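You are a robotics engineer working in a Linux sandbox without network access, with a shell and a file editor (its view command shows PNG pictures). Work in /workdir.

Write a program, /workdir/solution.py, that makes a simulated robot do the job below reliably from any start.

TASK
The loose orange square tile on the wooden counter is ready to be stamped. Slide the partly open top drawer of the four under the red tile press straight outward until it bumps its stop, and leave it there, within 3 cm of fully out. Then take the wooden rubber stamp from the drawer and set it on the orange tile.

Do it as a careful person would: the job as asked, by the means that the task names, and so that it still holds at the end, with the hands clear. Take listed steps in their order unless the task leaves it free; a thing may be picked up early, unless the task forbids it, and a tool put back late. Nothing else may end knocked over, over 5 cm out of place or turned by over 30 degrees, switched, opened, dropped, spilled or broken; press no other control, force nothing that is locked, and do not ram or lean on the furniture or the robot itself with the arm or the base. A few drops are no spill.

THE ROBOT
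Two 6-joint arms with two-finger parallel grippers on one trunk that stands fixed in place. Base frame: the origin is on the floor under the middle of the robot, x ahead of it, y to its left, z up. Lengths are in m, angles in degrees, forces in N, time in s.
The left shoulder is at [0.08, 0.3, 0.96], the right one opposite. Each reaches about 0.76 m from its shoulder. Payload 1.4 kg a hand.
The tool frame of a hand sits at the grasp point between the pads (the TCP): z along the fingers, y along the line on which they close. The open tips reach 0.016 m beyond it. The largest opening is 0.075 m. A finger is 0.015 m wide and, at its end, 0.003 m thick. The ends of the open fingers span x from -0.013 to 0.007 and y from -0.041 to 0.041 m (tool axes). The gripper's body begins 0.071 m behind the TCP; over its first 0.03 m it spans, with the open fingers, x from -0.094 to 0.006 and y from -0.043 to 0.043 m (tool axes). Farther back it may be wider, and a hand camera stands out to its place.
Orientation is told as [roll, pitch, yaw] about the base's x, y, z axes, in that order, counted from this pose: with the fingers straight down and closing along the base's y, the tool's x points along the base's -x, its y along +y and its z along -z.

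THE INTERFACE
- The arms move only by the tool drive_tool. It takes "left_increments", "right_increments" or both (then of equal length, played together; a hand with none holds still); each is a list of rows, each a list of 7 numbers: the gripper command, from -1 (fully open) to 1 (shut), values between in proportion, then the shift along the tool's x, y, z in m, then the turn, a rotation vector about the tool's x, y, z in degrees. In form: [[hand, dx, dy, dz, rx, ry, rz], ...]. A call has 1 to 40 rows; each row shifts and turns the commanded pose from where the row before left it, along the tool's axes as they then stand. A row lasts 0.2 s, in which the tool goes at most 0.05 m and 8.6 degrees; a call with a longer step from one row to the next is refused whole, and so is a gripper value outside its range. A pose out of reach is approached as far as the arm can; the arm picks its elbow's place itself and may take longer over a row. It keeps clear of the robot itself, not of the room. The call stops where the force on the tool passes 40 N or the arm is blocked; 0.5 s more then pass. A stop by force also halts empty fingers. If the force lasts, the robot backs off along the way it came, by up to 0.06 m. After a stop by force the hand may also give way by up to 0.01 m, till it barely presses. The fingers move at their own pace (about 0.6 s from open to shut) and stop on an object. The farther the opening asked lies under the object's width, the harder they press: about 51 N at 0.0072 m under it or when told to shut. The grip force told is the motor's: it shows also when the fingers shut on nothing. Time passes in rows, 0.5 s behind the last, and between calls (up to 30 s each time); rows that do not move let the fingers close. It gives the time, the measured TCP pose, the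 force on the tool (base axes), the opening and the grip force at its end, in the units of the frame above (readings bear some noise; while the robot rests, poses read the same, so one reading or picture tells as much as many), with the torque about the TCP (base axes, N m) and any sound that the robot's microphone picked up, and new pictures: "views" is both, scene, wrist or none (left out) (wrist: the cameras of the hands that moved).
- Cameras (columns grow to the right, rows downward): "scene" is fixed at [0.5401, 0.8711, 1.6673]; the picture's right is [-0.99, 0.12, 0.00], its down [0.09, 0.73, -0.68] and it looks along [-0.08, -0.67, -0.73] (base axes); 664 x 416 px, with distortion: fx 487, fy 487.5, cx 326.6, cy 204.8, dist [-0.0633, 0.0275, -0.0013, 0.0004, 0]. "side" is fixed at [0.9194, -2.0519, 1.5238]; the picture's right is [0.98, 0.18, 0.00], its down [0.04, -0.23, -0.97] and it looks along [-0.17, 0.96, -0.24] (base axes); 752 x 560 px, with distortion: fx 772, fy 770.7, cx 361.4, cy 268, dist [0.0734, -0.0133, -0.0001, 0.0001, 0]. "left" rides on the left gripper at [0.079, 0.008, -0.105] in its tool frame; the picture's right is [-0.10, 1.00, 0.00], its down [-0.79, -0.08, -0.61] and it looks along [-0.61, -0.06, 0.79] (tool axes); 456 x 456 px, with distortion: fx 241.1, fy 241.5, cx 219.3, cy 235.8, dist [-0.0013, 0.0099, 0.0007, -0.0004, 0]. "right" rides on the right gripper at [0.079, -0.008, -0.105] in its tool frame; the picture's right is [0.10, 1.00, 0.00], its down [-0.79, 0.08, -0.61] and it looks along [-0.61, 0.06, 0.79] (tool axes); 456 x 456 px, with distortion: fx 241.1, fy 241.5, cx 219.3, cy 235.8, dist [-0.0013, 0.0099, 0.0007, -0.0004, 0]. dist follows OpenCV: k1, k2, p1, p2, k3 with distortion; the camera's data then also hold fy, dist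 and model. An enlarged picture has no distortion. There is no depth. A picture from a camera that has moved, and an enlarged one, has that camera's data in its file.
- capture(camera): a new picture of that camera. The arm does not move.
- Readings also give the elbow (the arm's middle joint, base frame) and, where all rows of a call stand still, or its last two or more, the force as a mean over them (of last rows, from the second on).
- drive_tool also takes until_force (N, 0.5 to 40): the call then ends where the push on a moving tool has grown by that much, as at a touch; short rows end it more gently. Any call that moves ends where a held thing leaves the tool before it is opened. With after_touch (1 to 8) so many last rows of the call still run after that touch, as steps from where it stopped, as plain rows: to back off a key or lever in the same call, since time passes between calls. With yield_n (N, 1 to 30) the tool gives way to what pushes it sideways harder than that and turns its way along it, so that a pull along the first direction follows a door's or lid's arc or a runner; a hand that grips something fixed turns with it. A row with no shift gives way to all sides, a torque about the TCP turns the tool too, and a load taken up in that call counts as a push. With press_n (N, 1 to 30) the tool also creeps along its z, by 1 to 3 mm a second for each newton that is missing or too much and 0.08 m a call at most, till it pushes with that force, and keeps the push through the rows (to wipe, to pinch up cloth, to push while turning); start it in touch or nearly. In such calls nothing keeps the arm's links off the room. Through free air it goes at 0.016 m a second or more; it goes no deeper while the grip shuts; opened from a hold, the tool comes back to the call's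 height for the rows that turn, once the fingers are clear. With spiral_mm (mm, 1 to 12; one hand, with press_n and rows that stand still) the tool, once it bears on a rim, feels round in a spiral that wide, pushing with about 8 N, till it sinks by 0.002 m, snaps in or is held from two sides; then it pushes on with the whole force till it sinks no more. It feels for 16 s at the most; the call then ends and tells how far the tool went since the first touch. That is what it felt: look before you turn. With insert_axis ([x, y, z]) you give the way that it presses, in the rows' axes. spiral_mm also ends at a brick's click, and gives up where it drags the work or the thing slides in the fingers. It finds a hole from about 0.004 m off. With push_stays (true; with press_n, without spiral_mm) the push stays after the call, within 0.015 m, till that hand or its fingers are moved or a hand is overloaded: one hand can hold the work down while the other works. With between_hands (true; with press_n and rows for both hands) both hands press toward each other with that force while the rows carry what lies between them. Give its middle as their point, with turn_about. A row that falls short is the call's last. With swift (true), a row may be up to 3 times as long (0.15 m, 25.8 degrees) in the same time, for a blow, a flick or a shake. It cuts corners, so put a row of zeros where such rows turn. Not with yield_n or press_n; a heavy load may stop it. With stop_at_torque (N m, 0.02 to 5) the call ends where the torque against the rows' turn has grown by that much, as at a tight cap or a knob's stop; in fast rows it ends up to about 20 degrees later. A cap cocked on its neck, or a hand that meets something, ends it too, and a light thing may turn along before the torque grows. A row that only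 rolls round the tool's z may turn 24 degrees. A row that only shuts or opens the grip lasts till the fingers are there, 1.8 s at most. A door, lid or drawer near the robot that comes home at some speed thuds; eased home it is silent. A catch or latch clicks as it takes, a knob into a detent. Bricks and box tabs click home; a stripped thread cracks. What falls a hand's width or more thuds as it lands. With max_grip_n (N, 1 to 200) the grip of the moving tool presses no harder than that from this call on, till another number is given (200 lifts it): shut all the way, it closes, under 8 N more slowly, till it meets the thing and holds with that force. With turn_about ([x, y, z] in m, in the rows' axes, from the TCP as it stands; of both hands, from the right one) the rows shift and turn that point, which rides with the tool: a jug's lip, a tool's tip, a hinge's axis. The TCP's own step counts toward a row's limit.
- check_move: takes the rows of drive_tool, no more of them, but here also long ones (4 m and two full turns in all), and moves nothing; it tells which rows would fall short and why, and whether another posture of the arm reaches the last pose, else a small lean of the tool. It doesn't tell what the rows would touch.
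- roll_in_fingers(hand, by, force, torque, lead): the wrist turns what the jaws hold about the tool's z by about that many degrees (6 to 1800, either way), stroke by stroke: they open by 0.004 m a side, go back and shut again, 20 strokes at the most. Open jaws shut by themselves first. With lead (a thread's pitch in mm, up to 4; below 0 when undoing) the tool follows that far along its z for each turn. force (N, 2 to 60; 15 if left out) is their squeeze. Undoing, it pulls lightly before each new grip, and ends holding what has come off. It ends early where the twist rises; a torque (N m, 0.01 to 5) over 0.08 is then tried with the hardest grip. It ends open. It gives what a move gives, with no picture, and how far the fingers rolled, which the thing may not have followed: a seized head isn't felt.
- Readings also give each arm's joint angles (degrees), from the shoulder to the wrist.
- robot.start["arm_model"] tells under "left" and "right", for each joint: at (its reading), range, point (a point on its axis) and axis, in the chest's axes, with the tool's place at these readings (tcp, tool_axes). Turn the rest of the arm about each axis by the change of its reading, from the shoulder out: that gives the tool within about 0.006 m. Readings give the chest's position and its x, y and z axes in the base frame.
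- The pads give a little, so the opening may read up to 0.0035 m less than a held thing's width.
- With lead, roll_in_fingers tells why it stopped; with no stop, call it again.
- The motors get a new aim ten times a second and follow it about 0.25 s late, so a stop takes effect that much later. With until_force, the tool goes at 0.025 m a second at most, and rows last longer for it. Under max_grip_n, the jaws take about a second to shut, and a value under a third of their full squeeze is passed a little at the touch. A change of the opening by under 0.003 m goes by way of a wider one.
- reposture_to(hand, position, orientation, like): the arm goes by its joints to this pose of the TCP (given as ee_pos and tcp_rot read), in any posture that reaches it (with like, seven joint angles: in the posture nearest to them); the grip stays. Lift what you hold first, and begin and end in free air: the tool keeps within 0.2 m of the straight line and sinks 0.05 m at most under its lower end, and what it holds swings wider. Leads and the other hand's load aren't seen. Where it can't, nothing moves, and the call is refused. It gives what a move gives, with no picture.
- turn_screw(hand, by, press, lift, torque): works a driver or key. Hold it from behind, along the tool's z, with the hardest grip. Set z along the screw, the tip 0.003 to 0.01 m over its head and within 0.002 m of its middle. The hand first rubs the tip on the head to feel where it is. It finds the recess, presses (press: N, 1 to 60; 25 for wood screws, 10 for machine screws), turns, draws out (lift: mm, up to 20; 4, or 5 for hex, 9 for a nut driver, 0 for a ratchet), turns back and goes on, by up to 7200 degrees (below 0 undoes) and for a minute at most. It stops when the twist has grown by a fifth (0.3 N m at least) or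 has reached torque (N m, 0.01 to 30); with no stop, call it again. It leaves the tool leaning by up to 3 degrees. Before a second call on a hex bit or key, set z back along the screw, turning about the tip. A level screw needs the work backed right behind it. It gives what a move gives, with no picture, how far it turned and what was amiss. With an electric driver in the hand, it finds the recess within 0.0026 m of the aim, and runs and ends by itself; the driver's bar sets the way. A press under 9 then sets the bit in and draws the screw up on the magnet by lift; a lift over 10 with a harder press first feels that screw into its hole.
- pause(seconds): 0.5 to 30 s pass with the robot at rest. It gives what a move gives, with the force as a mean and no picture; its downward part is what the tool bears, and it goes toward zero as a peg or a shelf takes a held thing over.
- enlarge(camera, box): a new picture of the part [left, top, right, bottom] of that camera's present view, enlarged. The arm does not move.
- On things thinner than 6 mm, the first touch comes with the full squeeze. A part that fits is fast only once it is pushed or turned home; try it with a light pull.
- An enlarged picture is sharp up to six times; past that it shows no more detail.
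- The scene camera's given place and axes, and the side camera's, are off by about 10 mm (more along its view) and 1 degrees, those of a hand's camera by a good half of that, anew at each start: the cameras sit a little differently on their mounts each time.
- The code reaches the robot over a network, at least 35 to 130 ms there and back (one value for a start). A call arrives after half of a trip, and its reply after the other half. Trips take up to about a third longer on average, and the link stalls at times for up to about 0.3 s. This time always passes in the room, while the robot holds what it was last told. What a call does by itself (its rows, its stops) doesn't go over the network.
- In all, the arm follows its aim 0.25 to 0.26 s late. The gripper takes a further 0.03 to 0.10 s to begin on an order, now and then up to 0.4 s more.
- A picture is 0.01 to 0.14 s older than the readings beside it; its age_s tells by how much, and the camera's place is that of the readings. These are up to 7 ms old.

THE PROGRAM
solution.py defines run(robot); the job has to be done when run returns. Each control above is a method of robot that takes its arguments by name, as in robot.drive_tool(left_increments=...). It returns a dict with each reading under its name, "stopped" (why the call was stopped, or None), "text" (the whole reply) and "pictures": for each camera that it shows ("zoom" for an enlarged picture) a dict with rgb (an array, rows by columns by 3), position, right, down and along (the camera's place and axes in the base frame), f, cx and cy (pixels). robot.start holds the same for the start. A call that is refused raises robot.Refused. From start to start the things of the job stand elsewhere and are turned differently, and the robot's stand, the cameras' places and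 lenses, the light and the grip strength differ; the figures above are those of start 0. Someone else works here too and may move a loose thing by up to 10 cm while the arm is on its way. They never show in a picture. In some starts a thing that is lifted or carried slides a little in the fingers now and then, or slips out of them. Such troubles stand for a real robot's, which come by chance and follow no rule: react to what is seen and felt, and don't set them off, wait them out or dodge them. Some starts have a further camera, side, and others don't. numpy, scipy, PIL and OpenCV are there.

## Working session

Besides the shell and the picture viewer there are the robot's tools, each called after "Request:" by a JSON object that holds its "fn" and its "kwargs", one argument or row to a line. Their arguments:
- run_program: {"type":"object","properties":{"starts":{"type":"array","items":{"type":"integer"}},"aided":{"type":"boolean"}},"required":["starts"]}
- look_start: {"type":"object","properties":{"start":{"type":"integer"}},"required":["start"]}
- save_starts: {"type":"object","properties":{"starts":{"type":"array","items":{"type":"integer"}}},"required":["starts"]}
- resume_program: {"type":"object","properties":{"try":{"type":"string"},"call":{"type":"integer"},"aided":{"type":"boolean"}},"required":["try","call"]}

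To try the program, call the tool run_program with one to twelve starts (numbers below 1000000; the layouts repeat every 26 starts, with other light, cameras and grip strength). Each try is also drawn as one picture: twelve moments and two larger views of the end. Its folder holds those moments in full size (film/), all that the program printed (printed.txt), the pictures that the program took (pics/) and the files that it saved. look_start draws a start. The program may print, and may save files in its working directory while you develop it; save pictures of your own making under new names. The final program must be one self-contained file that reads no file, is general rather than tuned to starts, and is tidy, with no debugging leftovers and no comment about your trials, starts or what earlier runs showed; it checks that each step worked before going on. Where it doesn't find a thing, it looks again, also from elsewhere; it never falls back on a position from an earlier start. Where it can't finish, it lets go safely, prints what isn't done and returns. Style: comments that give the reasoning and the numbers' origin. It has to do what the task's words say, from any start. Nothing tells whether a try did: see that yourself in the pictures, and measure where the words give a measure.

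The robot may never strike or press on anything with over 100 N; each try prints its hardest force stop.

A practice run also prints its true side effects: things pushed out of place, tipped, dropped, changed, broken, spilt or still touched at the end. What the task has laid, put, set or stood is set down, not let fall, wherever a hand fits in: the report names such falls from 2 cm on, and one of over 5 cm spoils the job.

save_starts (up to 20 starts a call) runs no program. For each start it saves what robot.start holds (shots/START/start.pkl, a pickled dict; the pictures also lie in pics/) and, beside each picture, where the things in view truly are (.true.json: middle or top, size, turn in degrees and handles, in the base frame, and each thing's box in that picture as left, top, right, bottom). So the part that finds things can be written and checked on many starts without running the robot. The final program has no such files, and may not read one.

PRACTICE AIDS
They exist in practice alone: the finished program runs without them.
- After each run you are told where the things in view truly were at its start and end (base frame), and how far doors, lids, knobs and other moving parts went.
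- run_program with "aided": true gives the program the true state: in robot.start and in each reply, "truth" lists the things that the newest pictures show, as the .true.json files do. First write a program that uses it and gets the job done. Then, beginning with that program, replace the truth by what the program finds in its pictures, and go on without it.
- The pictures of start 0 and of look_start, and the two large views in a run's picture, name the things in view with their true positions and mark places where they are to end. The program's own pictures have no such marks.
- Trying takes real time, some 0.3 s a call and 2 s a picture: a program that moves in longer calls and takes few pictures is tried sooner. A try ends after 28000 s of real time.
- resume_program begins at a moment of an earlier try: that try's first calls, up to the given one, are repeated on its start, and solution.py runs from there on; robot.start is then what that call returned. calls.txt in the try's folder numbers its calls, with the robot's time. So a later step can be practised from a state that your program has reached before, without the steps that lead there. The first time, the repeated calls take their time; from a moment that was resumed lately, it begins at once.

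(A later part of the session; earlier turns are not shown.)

```bash
cd /workdir && cat src/a_geometry.py src/b_vision.py
```

```text
"""Pull the top drawer under the tile press out to its stop and set its stamp on the orange tile.

Everything is found with the two hand cameras. Each picture is matched to the edges of the
furniture, whose shape is known but whose place is not. That gives the hand's true pose, and from
these poses both arms are calibrated as the job goes on, because their readings are off by
degrees. The right hand pulls the drawer. The left hand, on the tile's side, moves the stamp, with
a grip that is searched for, since the stamp may stand right under the edge of the counter.

Poses are (position, axes) in the furniture's frame unless a comment says otherwise: the origin is
on the floor under the middle of the shut top drawer's handle, x points into the cabinet, y to the
left and z up. Lengths are in metres.
"""
from contextlib import suppress
from itertools import product

import cv2
import numpy as np
from scipy.ndimage import binary_fill_holes, map_coordinates
from scipy.optimize import least_squares, minimize
from scipy.spatial import ConvexHull
from scipy.spatial.transform import Rotation
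from scipy.special import expit

INWARD, LEFT, UP = np.eye(3)


class Unfinished(Exception):
    """A step can't be done; the message says why."""


# ---------------------------------------------------------------------------------------- geometry

def turn(vector):
    """Rotation matrices for rotation vectors (radians)."""
    return Rotation.from_rotvec(vector).as_matrix()


def turn_of(axes):
    return Rotation.from_matrix(axes).as_rotvec()


def about(axis, angles):
    return turn(np.multiply.outer(angles, axis))


def rotate(axes, vectors):
    return (axes @ vectors[..., None])[..., 0]


def length(vectors):
    return np.linalg.norm(vectors, axis=-1)


def unit(vectors):
    return vectors / length(vectors)[..., None]


def grid(*values):
    """All combinations of the values, one to a row."""
    return np.stack(np.meshgrid(*values, indexing='ij'), -1).reshape(-1, len(values))


def steps(limit, step):
    return np.arange(-limit, limit + step / 2, step)


def pointing(azimuth, dip, roll=0):
    """Tool axes for fingers that point this way (degrees); at roll 0 the camera hangs beneath."""
    angles = np.stack(np.broadcast_arrays(azimuth, np.subtract(dip, 90), np.negative(roll)), -1)
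    return Rotation.from_euler('ZYZ', angles, degrees=True).as_matrix() @ np.diag([-1, 1, -1])


def hidden(eye, points, boxes):
    """Which points a box hides. Boxes are shrunk by 2 mm, so as not to hide their own edges."""
    sight = points - eye
    sight = np.where(np.abs(sight) < 1e-9, 1e-9, sight)[:, None]
    low, high = (boxes[..., 0] + 0.002 - eye) / sight, (boxes[..., 1] - 0.002 - eye) / sight
    enter, leave = np.minimum(low, high).max(-1), np.maximum(low, high).min(-1)
    return ((enter < leave) & (leave > 0) & (enter < 1)).any(1)


def box_distance(points, box):
    """Distance of points from a box, negative inside it."""
    box = np.asarray(box, points.dtype)
    x, y, z = (np.maximum(low - points[..., i], points[..., i] - high)
               for i, (low, high) in enumerate(box))
    outside = np.sqrt(np.maximum(x, 0) ** 2 + np.maximum(y, 0) ** 2 + np.maximum(z, 0) ** 2)
    return outside + np.minimum(np.maximum(np.maximum(x, y), z), 0)


# ---------------------------------------------------------------------------- shapes of the things
# All sizes were measured in pictures from the hand cameras, to about a millimetre. A box is given
# by its ranges in x, y and z; the top drawer's parts are given as they stand when it is shut.

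COUNTER_Z, FLOOR_Z, HANDLE_Z = 0.91, 0.759, 0.796       # counter top, drawer floor, top handle
TRAVEL = 0.475                                          # the runners' length from shut to the stop
FACE_X, HALF_WIDTH = 0.0396, 0.2573                     # the drawer fronts
TILE_SIDE, TILE_Z = 0.11, COUNTER_Z + 0.011

COUNTER = ((-0.0014, 0.62), (-1.5, 0.2806), (0.8715, COUNTER_Z))
PRESS_BASE = ((0.1226, 0.3792), (-0.0347, 0.132), (COUNTER_Z, 0.9248))
PRESS_HEAD = ((0.1723, 0.3433), (0.0272, 0.0804), (1.0776, 1.1281))
DRAWER_FRONT = ((FACE_X, 0.0568), (-HALF_WIDTH, HALF_WIDTH), (0.7282, 0.8674))
FIXED_BOXES = np.array([
    COUNTER, PRESS_BASE, PRESS_HEAD,
    ((0.303, 0.3433), (0.0272, 0.0804), (0.9248, 1.0776)),              # the press's column
    ((FACE_X, 0.62), (-1.5, 0.2792), (0.1645, 0.7282)),                 # below the top drawer
    ((FACE_X, 0.62), (-1.5, -HALF_WIDTH), (0.7282, 0.8715)),            # to its right
    ((0.0568, 0.62), (HALF_WIDTH, 0.2792), (0.7282, 0.8715))])          # to its left
DRAWER_BOXES = np.array([
    DRAWER_FRONT,
    ((0.0568, 0.54), (0.2154, 0.2279), (0.745, 0.8374)),                # side walls
    ((0.0568, 0.54), (-0.2279, -0.2154), (0.745, 0.8374)),
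    ((0.54, 0.554), (-0.2279, 0.2279), (0.745, 0.8374)),                # back wall
    ((0.0568, 0.54), (-0.2279, 0.2279), (0.745, FLOOR_Z))])
# Round parts of the press and the tile on its base, boxed generously; only for keeping clear.
PRESS_PARTS = np.array([
    ((0.13, 0.37), (-0.03, 0.127), (COUNTER_Z, 0.94)),
    ((0.14, 0.26), (-0.008, 0.112), (0.98, 1.005)),
    ((0.168, 0.4), (-0.02, 0.082), (COUNTER_Z, 1.4))])


def line(x, y, z):
    """The two ends of an edge along the one coordinate that is given as a range."""
    return np.array([np.broadcast_to(value, 2) for value in (x, y, z)]).T


def panel(x, y, z):
    return [line(x, side, z) for side in y] + [line(x, y, level) for level in z]


def box_edges(x, y, z):
    return panel(x[0], y, z) + panel(x[1], y, z) + [line(x, a, b) for a in y for b in z]


FIXED_EDGES = np.array([
    *(line(-0.0014, (-0.7, 0.2806), z) for z in COUNTER[2]),
    *(line(COUNTER[0], 0.2806, z) for z in COUNTER[2]),
    line(-0.0014, 0.2806, COUNTER[2]),
    *(line(FACE_X, y, (0.1645, 0.7282)) for y in (0.2792, HALF_WIDTH, -0.2593, -0.633)),
    # The three lower drawers: seams, sunk panels and handles; then the door beside them.
    *(line(FACE_X, (-HALF_WIDTH, HALF_WIDTH), z) for z in (0.5818, 0.4488, 0.1645)),
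    *panel(FACE_X, (-0.2217, 0.2217), (0.4829, 0.5483)),
    *panel(FACE_X, (-0.1983, 0.1983), (0.2307, 0.385)),
    *(line(0, (-0.104, 0.104), z) for z in (0.6537, 0.5121, 0.411)),
    *panel(FACE_X, (-0.559, -0.3286), (0.2425, 0.6577)),
    *box_edges(*PRESS_BASE), *box_edges(*PRESS_HEAD),
    *(line(x, y, (0.9248, 1.0776)) for x in (0.303, 0.3433) for y in PRESS_HEAD[1])])
DRAWER_EDGES = np.array([
    *box_edges(*DRAWER_FRONT),
    *panel(FACE_X, (-0.2217, 0.2217), (0.7662, 0.8313)),
    line(0, (-0.104, 0.104), HANDLE_Z),
    *(line((0.0568, 0.54), y, 0.8374) for y in (0.2154, 0.2279, -0.2154, -0.2279)),
    *(line((0.0568, 0.54), y, FLOOR_Z) for y in (0.2154, -0.2154)),
    *panel(0.54, (-0.2154, 0.2154), (FLOOR_Z, 0.8374))])


def furniture_boxes(opening):
    return np.vstack([FIXED_BOXES, DRAWER_BOXES - opening * INWARD[:, None]])


def furniture_edges(opening):
    return np.vstack([FIXED_EDGES, DRAWER_EDGES - opening * INWARD])


def turned_part(*rings):
    """Points on a turned piece of wood, from (height, radius) pairs."""
    angles = np.linspace(0, 2 * np.pi, 20, endpoint=False)
    return np.array([(r * np.cos(a), r * np.sin(a), z) for z, r in rings for a in angles])


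# The stamp, from the middle of its foot: a block with a pear-shaped knob, widest at KNOB. The block
# is 0.05 by 0.028; its bevels and the dark rubber make it look a little smaller.
KNOB, KNOB_RADIUS = 0.056 * UP, 0.013
STAMP_BLOCK = grid([-0.024, 0.024], [-0.012, 0.012], [0.003, 0.017])
STAMP_NECK = turned_part((0.017, 0.0075), (0.036, 0.005))
STAMP_HEAD = turned_part((0.036, 0.005), (KNOB[2], KNOB_RADIUS), (0.0675, 0.0105), (0.071, 0))
STAMP_POINTS = np.vstack([grid([-0.025, 0.025], [-0.014, 0.014], [0, 0.017]), STAMP_HEAD[20:60:5]])
# It can rest on its foot, on a long side, or on a short end with the knob sunk by 17 degrees.
STAMP_RESTS = (np.eye(3), about(INWARD, np.radians(90)), about(LEFT, np.radians(107)))

# A finger's outline as its camera sees it (tool axes, y counted outward from the pad).
FINGER_OUTLINE = np.array([
    (-0.04, 0, -0.0284), (-0.03, 0, -0.0163), (-0.018, 0, 0.0024), (-0.011, 0, 0.0104),
    (-0.004, 0, 0.016), (0.005, 0.0015, 0.016), (0.006, 0.0028, 0.01), (0.006, 0.0063, -0.01),
    (0.006, 0.0142, -0.03)])


def wire(corners, spacing):
    """Points along the edges and face diagonals of the convex body with these corners."""
    corners = np.array(corners, float)
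    pairs = {tuple(sorted((face[i], face[i - 1])))
             for face in ConvexHull(corners).simplices for i in range(3)}
    points = np.vstack([
        np.linspace(corners[a], corners[b], int(length(corners[a] - corners[b]) / spacing) + 2)
        for a, b in sorted(pairs)])
    return points[np.unique(np.round(points / 0.005), axis=0, return_index=True)[1]]


# For keeping clear, a finger is three convex pieces between these cross-sections.
FINGER_TIP = [(0.005, 0, 0.016), (0.005, 0.002, 0.016), (-0.005, 0.001, 0.016)]
FINGER_WAIST = [(-0.025, 0, -0.008), (-0.025, 0.004, -0.008), (0.006, 0.006, -0.01),
                (0.006, 0, -0.01)]
FINGER_SHOULDER = [(-0.045, 0, -0.033), (-0.045, 0.012, -0.033), (-0.045, 0.022, -0.05),
                   (0.006, 0.022, -0.05), (0.006, 0, -0.05)]
FINGER = np.vstack([
    wire(FINGER_TIP + FINGER_WAIST, 0.012), wire(FINGER_WAIST + FINGER_SHOULDER, 0.012),
    wire([*FINGER_SHOULDER, *grid([-0.088], [0, 0.022], [-0.05, -0.066])], 0.02)])
PALM = wire(grid([-0.094, 0.006], [-0.046, 0.046], [-0.06, -0.09]), 0.02)
# Balls (x, y, z, radius) for the gripper's motor, the camera's rod and the camera.
HAND_BALLS = np.array([*((-0.044, 0, z, 0.032) for z in np.arange(-0.2, -0.09, 0.02)),
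                       *((x, 0, -0.12, 0.007) for x in np.arange(-0.01, 0.08, 0.015)),
                       (0.087, 0, -0.115, 0.021)])


def both_fingers(points, width):
    one = points + width / 2 * LEFT
    return np.stack([one * [1, -1, 1], one])


# ---------------------------------------------------------------------------------------- pictures

def sample(image, pixels):
    return map_coordinates(image, [pixels[..., 1], pixels[..., 0]], order=1, output=float)


def disc(size):
    return cv2.getStructuringElement(cv2.MORPH_ELLIPSE, (size, size))


class View:
    """A hand camera's picture without its distortion.

    eye and axes, the camera's pose in the furniture's frame, are filled in once they are known.
    """

    def __init__(self, picture, width):
        self.focal = np.array([picture['f'], picture.get('fy', picture['f'])], float)
        self.centre = np.array([picture['cx'], picture['cy']], float)
        self.size = np.array(picture['rgb'].shape[1::-1])
        lens = np.vstack([np.c_[np.diag(self.focal), self.centre], UP])
        source = cv2.initUndistortRectifyMap(
            lens, np.array(picture.get('dist', np.zeros(5)), float), None, lens,
            tuple(map(int, self.size)), cv2.CV_32FC2)[0]
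        self.rgb = cv2.remap(np.ascontiguousarray(picture['rgb']), source, None, cv2.INTER_CUBIC,
                             borderMode=cv2.BORDER_REPLICATE)
        self.free = ((source > 2) & (source < self.size - 3)).all(-1).astype(np.float32)
        self.width = width
        self.eye = self.axes = None
        self.cast = np.zeros(2)     # what this camera and the lamps add to every tint

    def pixels(self, points):
        """Where points, given in the camera's frame, show."""
        return points[..., :2] / np.maximum(points[..., 2:], 1e-3) * self.focal + self.centre

    def project(self, points):
        return self.pixels((points - self.eye) @ self.axes)

    def rays(self, pixels):
        flat = (pixels - self.centre) / self.focal
        return unit(np.concatenate([flat, np.ones_like(flat[..., :1])], -1))

    def mask_hand(self, mount, mount_axes):
        """Take what the camera's own fingers and palm cover out of the usable part."""
        finger = np.vstack([FINGER_OUTLINE, grid([-0.06, 0.008], [0, 0.023], [-0.05, -0.068])])
        palm = grid([-0.09, 0.008], [-0.05, 0.05], [-0.055, -0.09])
        covered = np.zeros(self.free.shape, np.uint8)
        for part in (*both_fingers(finger, self.width), palm):
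            corners = np.clip(self.pixels((part - mount) @ mount_axes), -3000, 3000)
            cv2.fillConvexPoly(covered, cv2.convexHull(corners.astype(np.int32)), 1)
        covered[int(self.pixels(([0.008, 0, -0.072] - mount) @ mount_axes)[1]):] = 1
        self.free[cv2.dilate(covered, np.ones((7, 7), np.uint8)) > 0] = 0

    def sees(self, points, boxes):
        return (sample(self.free, self.project(points)) > 0.9) & ~hidden(self.eye, points, boxes)

    def tints(self):
        """log(red/green) and log(green/blue) of each pixel: as shown, and of the light itself.

        The pictures are gamma coded, and up to 4 % of white is taken off all three channels. So
        dark things are shown in deep colours, while the light's own tint is alike in sun and shade.
        """
        shown = cv2.GaussianBlur(self.rgb.astype(np.float32), (0, 0), 0.6)
        light = (shown / 269 + 0.052) ** 2.4
        least = np.minimum(light.min(2, keepdims=True), 0.04)
        light += 0.4 * np.sqrt(least) - least
        return -np.diff(np.log(shown + 4)) - self.cast / 2.25, -np.diff(np.log(light)) - self.cast


def find_mount(views, mount, mount_axes):
    """The camera's true place in the tool frame, from the outline of the dark, open fingers.

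    Only the fingers are dark in all of the views. The told place can be 15 mm off.
    """
    bright = np.max([cv2.GaussianBlur(v.rgb.max(2).astype(np.float32), (0, 0), 0.7)
                     for v in views], 0)
    third = len(bright) // 3
    bright = np.clip((bright - np.percentile(bright[third:2 * third], 5)) / 100, 0, 1)
    along = np.linspace(0, len(FINGER_OUTLINE) - 1, 33)
    outline = np.array([np.interp(along, range(len(c)), c) for c in FINGER_OUTLINE.T]).T
    outline = both_fingers(outline, views[0].width)

    def contrast(places):
        pixels = views[0].pixels((outline - np.atleast_2d(places)[:, None, None]) @ mount_axes)
        outward = unit(np.gradient(pixels, axis=2))[..., ::-1] * [[[-1.5, 1.5]], [[1.5, -1.5]]]
        return (sample(bright, pixels + outward) - sample(bright, pixels - outward)).mean((1, 2))

    places = mount + grid(steps(0.02, 0.002), steps(0.016, 0.001), steps(0.026, 0.002))
    best = places[contrast(places).argmax()]
    fit = minimize(lambda place: -contrast(place)[0], best, method='Nelder-Mead',
                   options={'initial_simplex': best + 0.001 * np.eye(4, 3), 'xatol': 1e-4})
    # A true outline has a contrast of 0.6 or more on this scale.
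    return fit.x if -fit.fun > 0.35 else mount


# --------------------------------------------------------------------------- finding the furniture

def room_axes(view, guess, turns, doubt):
    """The camera's axes that make the most straight edges run along x, y or z.

    The search tries the guess turned by each of turns; doubt (radians) is how good the guess is.
< truncated lines 322-395 >
...a point gets by chance.
    """
    maps = blurred(edge_maps(view), 2.5)
    boxes = furniture_boxes(TRAVEL / 4)
    near = grid(np.arange(-0.045, 0.05, 0.01), np.arange(-0.045, 0.05, 0.01), steps(0.016, 0.008))
    best = (-np.inf, cells[0])
    for cell in cells:
        points, runs = edge_points(view, cell, FIXED_EDGES, boxes)
        evidence = (edge_strength(view, maps, points, runs, cell + near, view.axes, 0) - 0.2).sum(1)
        if evidence.max() > best[0]:
            best = (evidence.max(), cell + near[evidence.argmax()])
    return best


def fit_edges(view, edges, boxes, doubt):
    """Lay the edges on the picture by moving view.eye, good to doubt, and view.axes a little.

    Returns the mean edge strength, or 0 where too few edges show.
    """
    maps, guess, axes = edge_maps(view), view.eye, view.axes
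    points, runs = edge_points(view, guess, edges, boxes)
    if len(points) < 60:
        return 0.0
    shifts = grid(*[steps(1.6 * doubt, 0.4 * doubt)] * 3)
    coarse = edge_strength(view, blurred(maps, 2), points, runs, guess + shifts, axes).mean(1)
    shift = shifts[(coarse - 0.004 * (length(shifts) / doubt) ** 2).argmax()]
    maps = blurred(maps, 1.2)

    def pose(x):        # a unit of x moves the edges by about a pixel
        return guess + shift + 0.002 * x[:3], turn(0.004 * x[3:]) @ axes

    def strength(x):
        return edge_strength(view, maps, points, runs, *pose(x)).mean()

    def cost(x):
        return 0.002 * (length(pose(x)[0] - guess) / doubt) ** 2 + 5e-4 * x[3:] @ x[3:] - strength(x)

    x = minimize(cost, np.zeros(6), options={'eps': 0.02, 'maxiter': 30, 'gtol': 1e-4}).x
    view.eye, view.axes = pose(x)
    return strength(x)


def find_opening(view, openings):
    """Which of the openings the top drawer shows, or None if it doesn't show clearly."""
    maps = blurred(edge_maps(view), 1.5)
    # Only edges across the runners move in the picture.
    edges = DRAWER_EDGES[DRAWER_EDGES[:, 0, 0] == DRAWER_EDGES[:, 1, 0]]
    evidence = []
    for opening in openings:
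        points, runs = edge_points(view, view.eye, edges - opening * INWARD, furniture_boxes(opening))
        evidence.append((edge_strength(view, maps, points, runs, view.eye, view.axes) - 0.2).sum())
    return openings[np.argmax(evidence)] if max(evidence) > 10 else None


# ------------------------------------------------------------------ finding the tile and the stamp
# Tints under white light, to about 0.05:   counter       tile          stamp's block its knob
#   of the light                            (0.36, 0.42)  (0.83, 0.7)   (0.61, 1.1)   (1.02, 1.1)
#   as shown, where well lit                (0.18, 0.22)  (0.44, 0.48)  (0.33, 0.9)   (0.61, 1.8)
# The ruler has less red than the block; the press and the pencil have more than the knob.

def colour_cast(view, boxes):
    """How far this camera's tints are from those under white light, going by the counter."""
    points = grid(np.arange(0.01, 0.6, 0.01), np.arange(-0.3, 0.28, 0.01), [COUNTER_Z])
    pixels = view.project(points[view.sees(points, boxes)]).astype(int)
    if len(pixels) < 500:
        return None
    return np.median(view.tints()[1][pixels[:, 1], pixels[:, 0]], 0) - [0.36, 0.42]


def within(values, low, high, softness=0.03):
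    return expit((values - low) / softness) * expit((high - values) / softness)


class Colours:
    """How much each pixel of a view looks like each thing, from 0 to 1."""

    def __init__(self, view):
        self.shown, light = view.tints()
        red, yellow = np.moveaxis(light, -1, 0)
        self.block = expit((yellow - red - 0.22) / 0.04) * within(red, 0.46, 1) * within(yellow, 0.85, 3)
        self.orange = within(red, 0.66, 1.3) * within(yellow, 0.52, 3) * (1 - self.block)
        self.tile = self.orange * within(yellow, 0.52, 0.93)
        press = expit((red - yellow - 0.4) / 0.04) * expit((red - 0.8) / 0.04)
        # The knob has the tile's hue and glints; what sets it off is that it is dark.
        red, yellow = np.moveaxis(self.shown, -1, 0)
        self.stamp = expit((yellow - red - 0.25) / 0.05) * within(red, 0.2, 0.85) * (1 - press)


def find_tile(view, boxes):
    """The pose of the middle of the tile's top, or None.

    The counter is redrawn from above, and a square that is orange inside and not orange around
    is tried at each place and turn. What the hand, the press or the stamp hide counts for nothing.
    """
    cell = 0.0025
    xs, ys = np.arange(-0.06, 0.62, cell), np.arange(-0.5, 0.34, cell)
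    colours, orange, seen = Colours(view), 1, 1
    # A place is in the tile only if it looks orange both on the counter and at the tile's height.
    for level in (COUNTER_Z, TILE_Z):
        points = grid(xs, ys, [level])
        pixels = view.project(points)
        orange = np.minimum(orange, sample(colours.orange, pixels))
        seen = np.minimum(seen, view.sees(points, boxes) * (1 - sample(colours.block, pixels)))
    seen *= unit(view.eye - points)[:, 2] > 0.22        # a glancing view smears the outline
    orange, seen = (a.reshape(len(xs), -1).astype(np.float32) for a in (orange * seen, seen))
    offsets = grid(steps(0.1, cell), steps(0.1, cell))
    turns, fits = about(UP, np.radians(np.arange(0, 90, 3))), []
    for axes in turns:
        reach = np.abs(offsets @ axes[:2, :2]).max(1).reshape(81, 81) - TILE_SIDE / 2
        inside, rim = (m / m.sum() for m in (reach < 0, (reach > 0.003) & (reach < 0.018)))
        fits.append(cv2.filter2D(2 * orange - seen, -1, inside - 0.5 * rim,
                                 borderType=cv2.BORDER_CONSTANT).ravel())
    fits = np.array(fits)
    # The whole tile with its surroundings would score 1.5. A third of it will do, if all the
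    # places that fit nearly as well lie close together.
    near = points[fits.max(0) > fits.max() - 0.04]
    middle = near.mean(0)
    tile = middle, turns[fits.max(1).argmax()]
    inside = inside_tile(points, tile) > 0
    if (fits.max() < 0.4 or length(near - middle).max() > 0.012
            or orange.ravel()[inside].sum() < 0.8 * seen.ravel()[inside].sum()):
        return None
    return tile


class StampMatch:
    """Compares the stamp's outline with the picture around one point, redrawn at 1.5 mm a cell."""
    CELLS, CELL = 110, 0.0015

    def __init__(self, view, colours, middle, boxes, level, tile):
        self.eye, distance = view.eye, length(middle - view.eye)
        ahead = (middle - view.eye) / distance
        right = unit(np.cross(view.axes[:, 1], ahead))
        self.axes = np.c_[right, np.cross(ahead, right), ahead]
        self.focal = distance / self.CELL
        cells = np.indices((self.CELLS, self.CELLS)).T.reshape(-1, 2) - self.CELLS / 2
        rays = np.c_[cells / self.focal, np.ones(len(cells))] @ self.axes.T
        # Nothing beneath the surface at level, which the stamp is on or over, can hide it.
        depth = np.minimum(distance, abs(view.eye[2] - level - 0.005) / np.maximum(-rays[:, 2], 1e-6))
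        points = view.eye + rays * depth[:, None]
        self.seen = view.sees(points, boxes).reshape(self.CELLS, -1, 1).astype(np.float32)
        pixels = view.project(points).reshape(self.CELLS, -1, 2)
        tint = np.dstack([sample(layer, pixels) for layer in np.moveaxis(colours.shown, -1, 0)])
        tint = np.minimum(tint, 0.8)
        likeness, block, orange, clay = (sample(layer, pixels)[..., None] for layer in (
            colours.stamp, colours.block, colours.orange, colours.tile))
        # The shaded sides of the press's base and the shade on the tile can't be told from the knob,
        # so cells that look like them, with them behind, count for nothing.
        on_base = hidden(view.eye, view.eye + 2 * rays, np.add([PRESS_BASE], [-0.008, 0.008]))
        self.seen[on_base.reshape(block.shape) & (np.maximum(likeness, orange) > 0.2) & (block < 0.5)] = 0
        behind = view.eye + rays * ((view.eye[2] - TILE_Z) / np.maximum(-rays[:, 2:], 1e-6))
        clay = (clay > 0.3) & (inside_tile(behind, tile).reshape(clay.shape) > -0.015 if tile else False)
        self.seen[clay & (likeness > 0.2)] = 0
        # Blur and glints eat into what surely is the stamp, so the cells around that count by how
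        # far their tint has gone from the background's toward the stamp's.
        sure = binary_fill_holes((likeness * self.seen)[..., 0] > 0.5)[..., None] * self.seen
        around = cv2.dilate(sure, disc(11))[..., None]

        def spread(where, cells):
            weight = cv2.GaussianBlur(where, (0, 0), cells)[..., None]
            return cv2.GaussianBlur(tint * where, (0, 0), cells) / (weight + 1e-9)

        behind, stamp = spread(self.seen * (1 - around), 5), spread(sure, 2)
        share = ((tint - behind) * (stamp - behind)).sum(-1) / (length(stamp - behind) ** 2 + 1e-4)
        covered = expit((share - 0.45) / 0.1) * (around * np.maximum(self.seen * ~clay, sure))[..., 0]
        knob = expit((np.where(share > 0.8, tint[..., 0], stamp[..., 0]) - 0.46) / 0.03)
        self.picture = np.dstack([covered, covered * knob * (1 - block[..., 0])])

    def draw(self, foot, axes):
        """Two layers: the cells that the stamp covers, and those in which its knob shows."""
        canvas = np.zeros((3 * self.CELLS, 3 * self.CELLS, 2), np.uint8)
        parts = [(STAMP_BLOCK, (255, 0)), (STAMP_NECK, (255, 255)), (STAMP_HEAD, (255, 255))]
        from_below = (self.eye - foot) @ axes[:, 2] < STAMP_BLOCK[:, 2].max()
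        for points, colour in parts[::-1] if from_below else parts:
            local = (points @ axes.T + foot - self.eye) @ self.axes
            cells = local[:, :2] / np.maximum(local[:, 2:], 0.01) * self.focal + self.CELLS / 2
            corners = cv2.convexHull(np.round((3 * cells + 1) * 16).astype(np.int32))
            cv2.fillConvexPoly(canvas, corners, colour, shift=4)
        return cv2.resize(canvas, self.seen.shape[:2], interpolation=cv2.INTER_AREA) / 255

    def overlap(self, foot, axes):
        """Intersection over union of the drawing and of what the picture shows near it."""
        drawn = self.draw(foot, axes)
        near = cv2.dilate(drawn[..., 0], np.ones((11, 11)))[..., None]
        shown = drawn * self.seen
        union = np.maximum(shown, self.picture * near).sum()
        return np.minimum(shown, self.picture).sum() / max(union, 0.45 * drawn.sum(), 1)

    def fit(self, foot, axes, shifts, turns):
        """The overlap and the pose nearby that fits best.

        shifts and turns (about the knob) are the ways it can move, each as long as it is in doubt.
        """
        def pose(x):
            turned = turn(x[len(shifts):] @ turns) @ axes
            return foot + (axes - turned) @ KNOB + x[:len(shifts)] @ shifts, turned

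        def misfit(x, blur):
            difference = self.draw(*pose(x)) * self.seen - self.picture
            return cv2.GaussianBlur(difference, (0, 0), blur)[::2, ::2].ravel()

        nudges = np.diag(np.r_[0.001 / length(shifts), 0.04 / length(turns)])
        x, prior = np.zeros(len(nudges)), 0.1 * np.eye(len(nudges))
        for blur in (4, 4, 3, 2, 2, 1.2, 1.2, 1.2):
            slopes = np.array([(misfit(x + n, blur) - misfit(x - n, blur)) / (2 * n.sum())
                               for n in nudges])
            x -= np.linalg.solve(slopes @ slopes.T + prior, slopes @ misfit(x, blur) + prior @ x)
        return self.overlap(*pose(x)), pose(x)


def supports(opening):
    """The surfaces that the stamp can rest on, as (height, x range, y range)."""
    return [(FLOOR_Z, (0.0568 - opening, 0.54 - opening), (-0.2154, 0.2154)),
            (COUNTER_Z, *COUNTER[:2]), (0.93, *PRESS_BASE[:2])]


def inside_tile(points, tile):
    """How far inside the tile's rim points are, seen from above."""
    return TILE_SIDE / 2 - np.abs((points - tile[0]) @ tile[1])[..., :2].max(-1)


def stamp_guesses(view, colours, opening, tile):
    """For each patch of the block's colour and each way to rest there: the stamp at all turns."""
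    mask = cv2.morphologyEx((colours.block * view.free > 0.5).astype(np.uint8), cv2.MORPH_OPEN, disc(3))
    _, _, stats, pixels = cv2.connectedComponentsWithStats(mask)
    areas, spins = stats[:, cv2.CC_STAT_AREA], about(UP, np.radians(np.arange(0, 360, 15)))
    patches = 1 + np.argsort(-areas[1:])[:5]
    for patch, (level, xs, ys), rest in product(patches, supports(opening), STAMP_RESTS):
        ray = view.axes @ view.rays(pixels[patch])
        height = 0.01 * rest[2, 2] - (STAMP_POINTS @ rest[2]).min()      # of the block's middle
        distance = (level + height - view.eye[2]) / min(ray[2], -1e-6)
        if tile and level == COUNTER_Z:
            nearer = distance + (TILE_Z - level) / min(ray[2], -1e-6)
            distance = nearer if inside_tile(view.eye + nearer * ray, tile) > -0.005 else distance
        middle = view.eye + distance * ray
        # The block shows 5 to 18 square centimetres, less if it is partly hidden.
        if (distance > 0.05 and 1.5e-4 < areas[patch] * (distance / view.focal[0]) ** 2 < 25e-4
                and box_distance(middle, (xs, ys, (0, 2))) < 0.02):
            yield [(middle - 0.01 * axes[:, 2], axes) for axes in spins @ rest]


def find_stamp(view, opening, tile, last):
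    """The pose of the stamp's foot where it stands or lies on the furniture, or None.

    Its last pose is tried too, since from close by the knob may hide the block.
    """
    colours = Colours(view)
    found = [(0.68, None)]      # the stamp overlaps by 0.75 or more, other wooden things by 0.6
    for poses in [[last]] * bool(last) + list(stamp_guesses(view, colours, opening, tile)):
        middle = np.mean([foot + 0.035 * axes[:, 2] for foot, axes in poses], 0)
        level = (poses[0][0][2] + STAMP_POINTS @ poses[0][1][2]).min()
        match = StampMatch(view, colours, middle, furniture_boxes(opening), level, tile)
        overlaps = [match.overlap(*pose) for pose in poses]
        if max(overlaps) > 0.35:
            found.append(match.fit(*poses[np.argmax(overlaps)], 0.02 * np.eye(2, 3), UP[None]))
    return max(found, key=lambda one: one[0])[1]


def follow_held_stamp(view, stamp, closing, opening, tile):
    """The pose of the held stamp, which may have slid or swung in the fingers from where it was."""
    foot, axes = stamp
    knob = foot + axes @ KNOB
    match = StampMatch(view, Colours(view), (foot + knob) / 2, furniture_boxes(opening),
                       foot[2] - 0.02, tile)
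    best = max(match.overlap(foot, axes), 0.72), stamp
    # It swings most easily about the line on which the pads close. A slide along the line of sight
    # hardly shows, and the fingers may hide the block, so only a clearly better fit is believed.
    for swung in about(closing, np.radians([0, -25, 25, -50, 50])) @ axes:
        fit = match.fit(knob - swung @ KNOB, swung, 0.004 * match.axes.T[:2], 0.3 * np.eye(3))
        if fit[0] > best[0] + 0.03:
            best = fit
    return best[1]
```

```bash
cd /workdir && sed -n 95,185p src/b_vision.py
```

```text
# --------------------------------------------------------------------------- finding the furniture

def room_axes(view, guess, turns, doubt):
    """The camera's axes that make the most straight edges run along x, y or z.

    The search tries the guess turned by each of turns; doubt (radians) is how good the guess is.
    """
    found = [np.zeros((0, 2, 2))]
    for grey in (cv2.cvtColor(view.rgb, cv2.COLOR_RGB2GRAY), view.rgb[..., 2].copy()):
        grey = cv2.resize(grey, None, fx=2, fy=2, interpolation=cv2.INTER_CUBIC)
        ends = cv2.createLineSegmentDetector(cv2.LSD_REFINE_STD, 0.6, 0.6, 1.0).detect(grey)[0]
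        if ends is not None:
            found.append(ends.reshape(-1, 2, 2) / 2 - 0.25)
    ends = np.vstack(found)
    sizes = length(ends[:, 0] - ends[:, 1])
    keep = (sizes > 14) & (sample(view.free, np.linspace(ends[:, 0], ends[:, 1], 7)).mean(0) > 0.6)
    if keep.sum() < 4:
        return guess
    rays, sizes = view.rays(ends[keep]), sizes[keep]
    normals, middles = unit(np.cross(rays[:, 0], rays[:, 1])), unit(rays.sum(1))

    def misses(axes):
        """The angle by which each edge misses the vanishing point of each axis."""
        return np.abs(axes @ normals.T) / np.sqrt(np.maximum(1 - (axes @ middles.T) ** 2, 0.05))

    tried = turns @ guess
    votes = np.exp(-0.5 * (misses(tried).min(1) / 0.025) ** 2) @ sizes
    axes = tried[(votes - 10 * (length(turn_of(turns)) / doubt) ** 2).argmax()]
    for tolerance in (0.03, 0.02, 0.015, 0.01, 0.01, 0.007, 0.007, 0.007):
        miss = misses(axes)
        weights = sizes ** 2 * np.exp(-0.5 * (miss.min(0) / (tolerance + 0.25 / sizes)) ** 2)
        planes, directions = normals @ axes.T, np.eye(3)[miss.argmin(0)]
        slopes = np.cross(planes, directions)
        pull = (slopes.T * weights) @ (planes * directions).sum(1)
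        pull += turn_of(axes @ guess.T) / doubt ** 2
        stiffness = (slopes.T * weights) @ slopes + np.eye(3) * (50 + doubt ** -2)
        axes = turn(-np.linalg.solve(stiffness, pull)) @ axes
    return axes


def edge_maps(view):
    """For x, y and z: how clearly an edge runs along that axis at each pixel, from 0 to 1."""
    logs = cv2.GaussianBlur(np.log(view.rgb.astype(np.float32) + 25), (0, 0), 0.7)
    dx, dy = cv2.Sobel(logs, -1, 1, 0) / 8, cv2.Sobel(logs, -1, 0, 1) / 8
    pixels = np.indices(view.size).T
    maps = []
    for axis in view.axes:
        run = unit(axis[:2] * view.focal + (view.centre - pixels) * axis[2] + 1e-9)
        x, y = run[..., :1], run[..., 1:]
        across = np.maximum(np.abs(dy * x - dx * y) - 1.5 * np.abs(dx * x + dy * y), 0).max(2)
        maps.append(across / (across + 0.025) * view.free)
    return np.array(maps, np.float32)


def blurred(maps, pixels):
    return np.array([cv2.GaussianBlur(one, (0, 0), pixels) for one in maps])


def edge_points(view, eye, edges, boxes):
    """Points six pixels apart on the edges that show from eye, and the axis of each one's edge."""
    spans = edges[:, 1] - edges[:, 0]
    points = edges[:, :1] + np.linspace(0, 1, 121)[1::2, None] * spans[:, None]
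    pixels = view.pixels((points - eye) @ view.axes)
    marks = np.cumsum(np.minimum(length(np.gradient(pixels, axis=1)), 6), 1) // 6
    edge, step = np.nonzero((np.diff(marks, prepend=0) > 0) & (sample(view.free, pixels) > 0.9))
    keep = ~hidden(eye, points[edge, step], boxes)
    return points[edge, step][keep], np.abs(spans).argmax(1)[edge[keep]]


def edge_strength(view, maps, points, runs, eyes, axes, order=1):
    pixels = view.pixels((points - eyes[..., None, :]) @ axes)
    where = [np.broadcast_to(runs, pixels.shape[:-1]), pixels[..., 1], pixels[..., 0]]
    return map_coordinates(maps, where, order=order)


def search_eye(view, cells):
    """The camera's place, given its axes, in one of the 0.1 m wide cells with these middles.

    Returns the evidence and the place. Each point of an edge counts for the edge strength beyond
    0.2, which is what a point gets by chance.
    """
    maps = blurred(edge_maps(view), 2.5)
    boxes = furniture_boxes(TRAVEL / 4)
    near = grid(np.arange(-0.045, 0.05, 0.01), np.arange(-0.045, 0.05, 0.01), steps(0.016, 0.008))
    best = (-np.inf, cells[0])
    for cell in cells:
        points, runs = edge_points(view, cell, FIXED_EDGES, boxes)
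        evidence = (edge_strength(view, maps, points, runs, cell + near, view.axes, 0) - 0.2).sum(1)
        if evidence.max() > best[0]:
```

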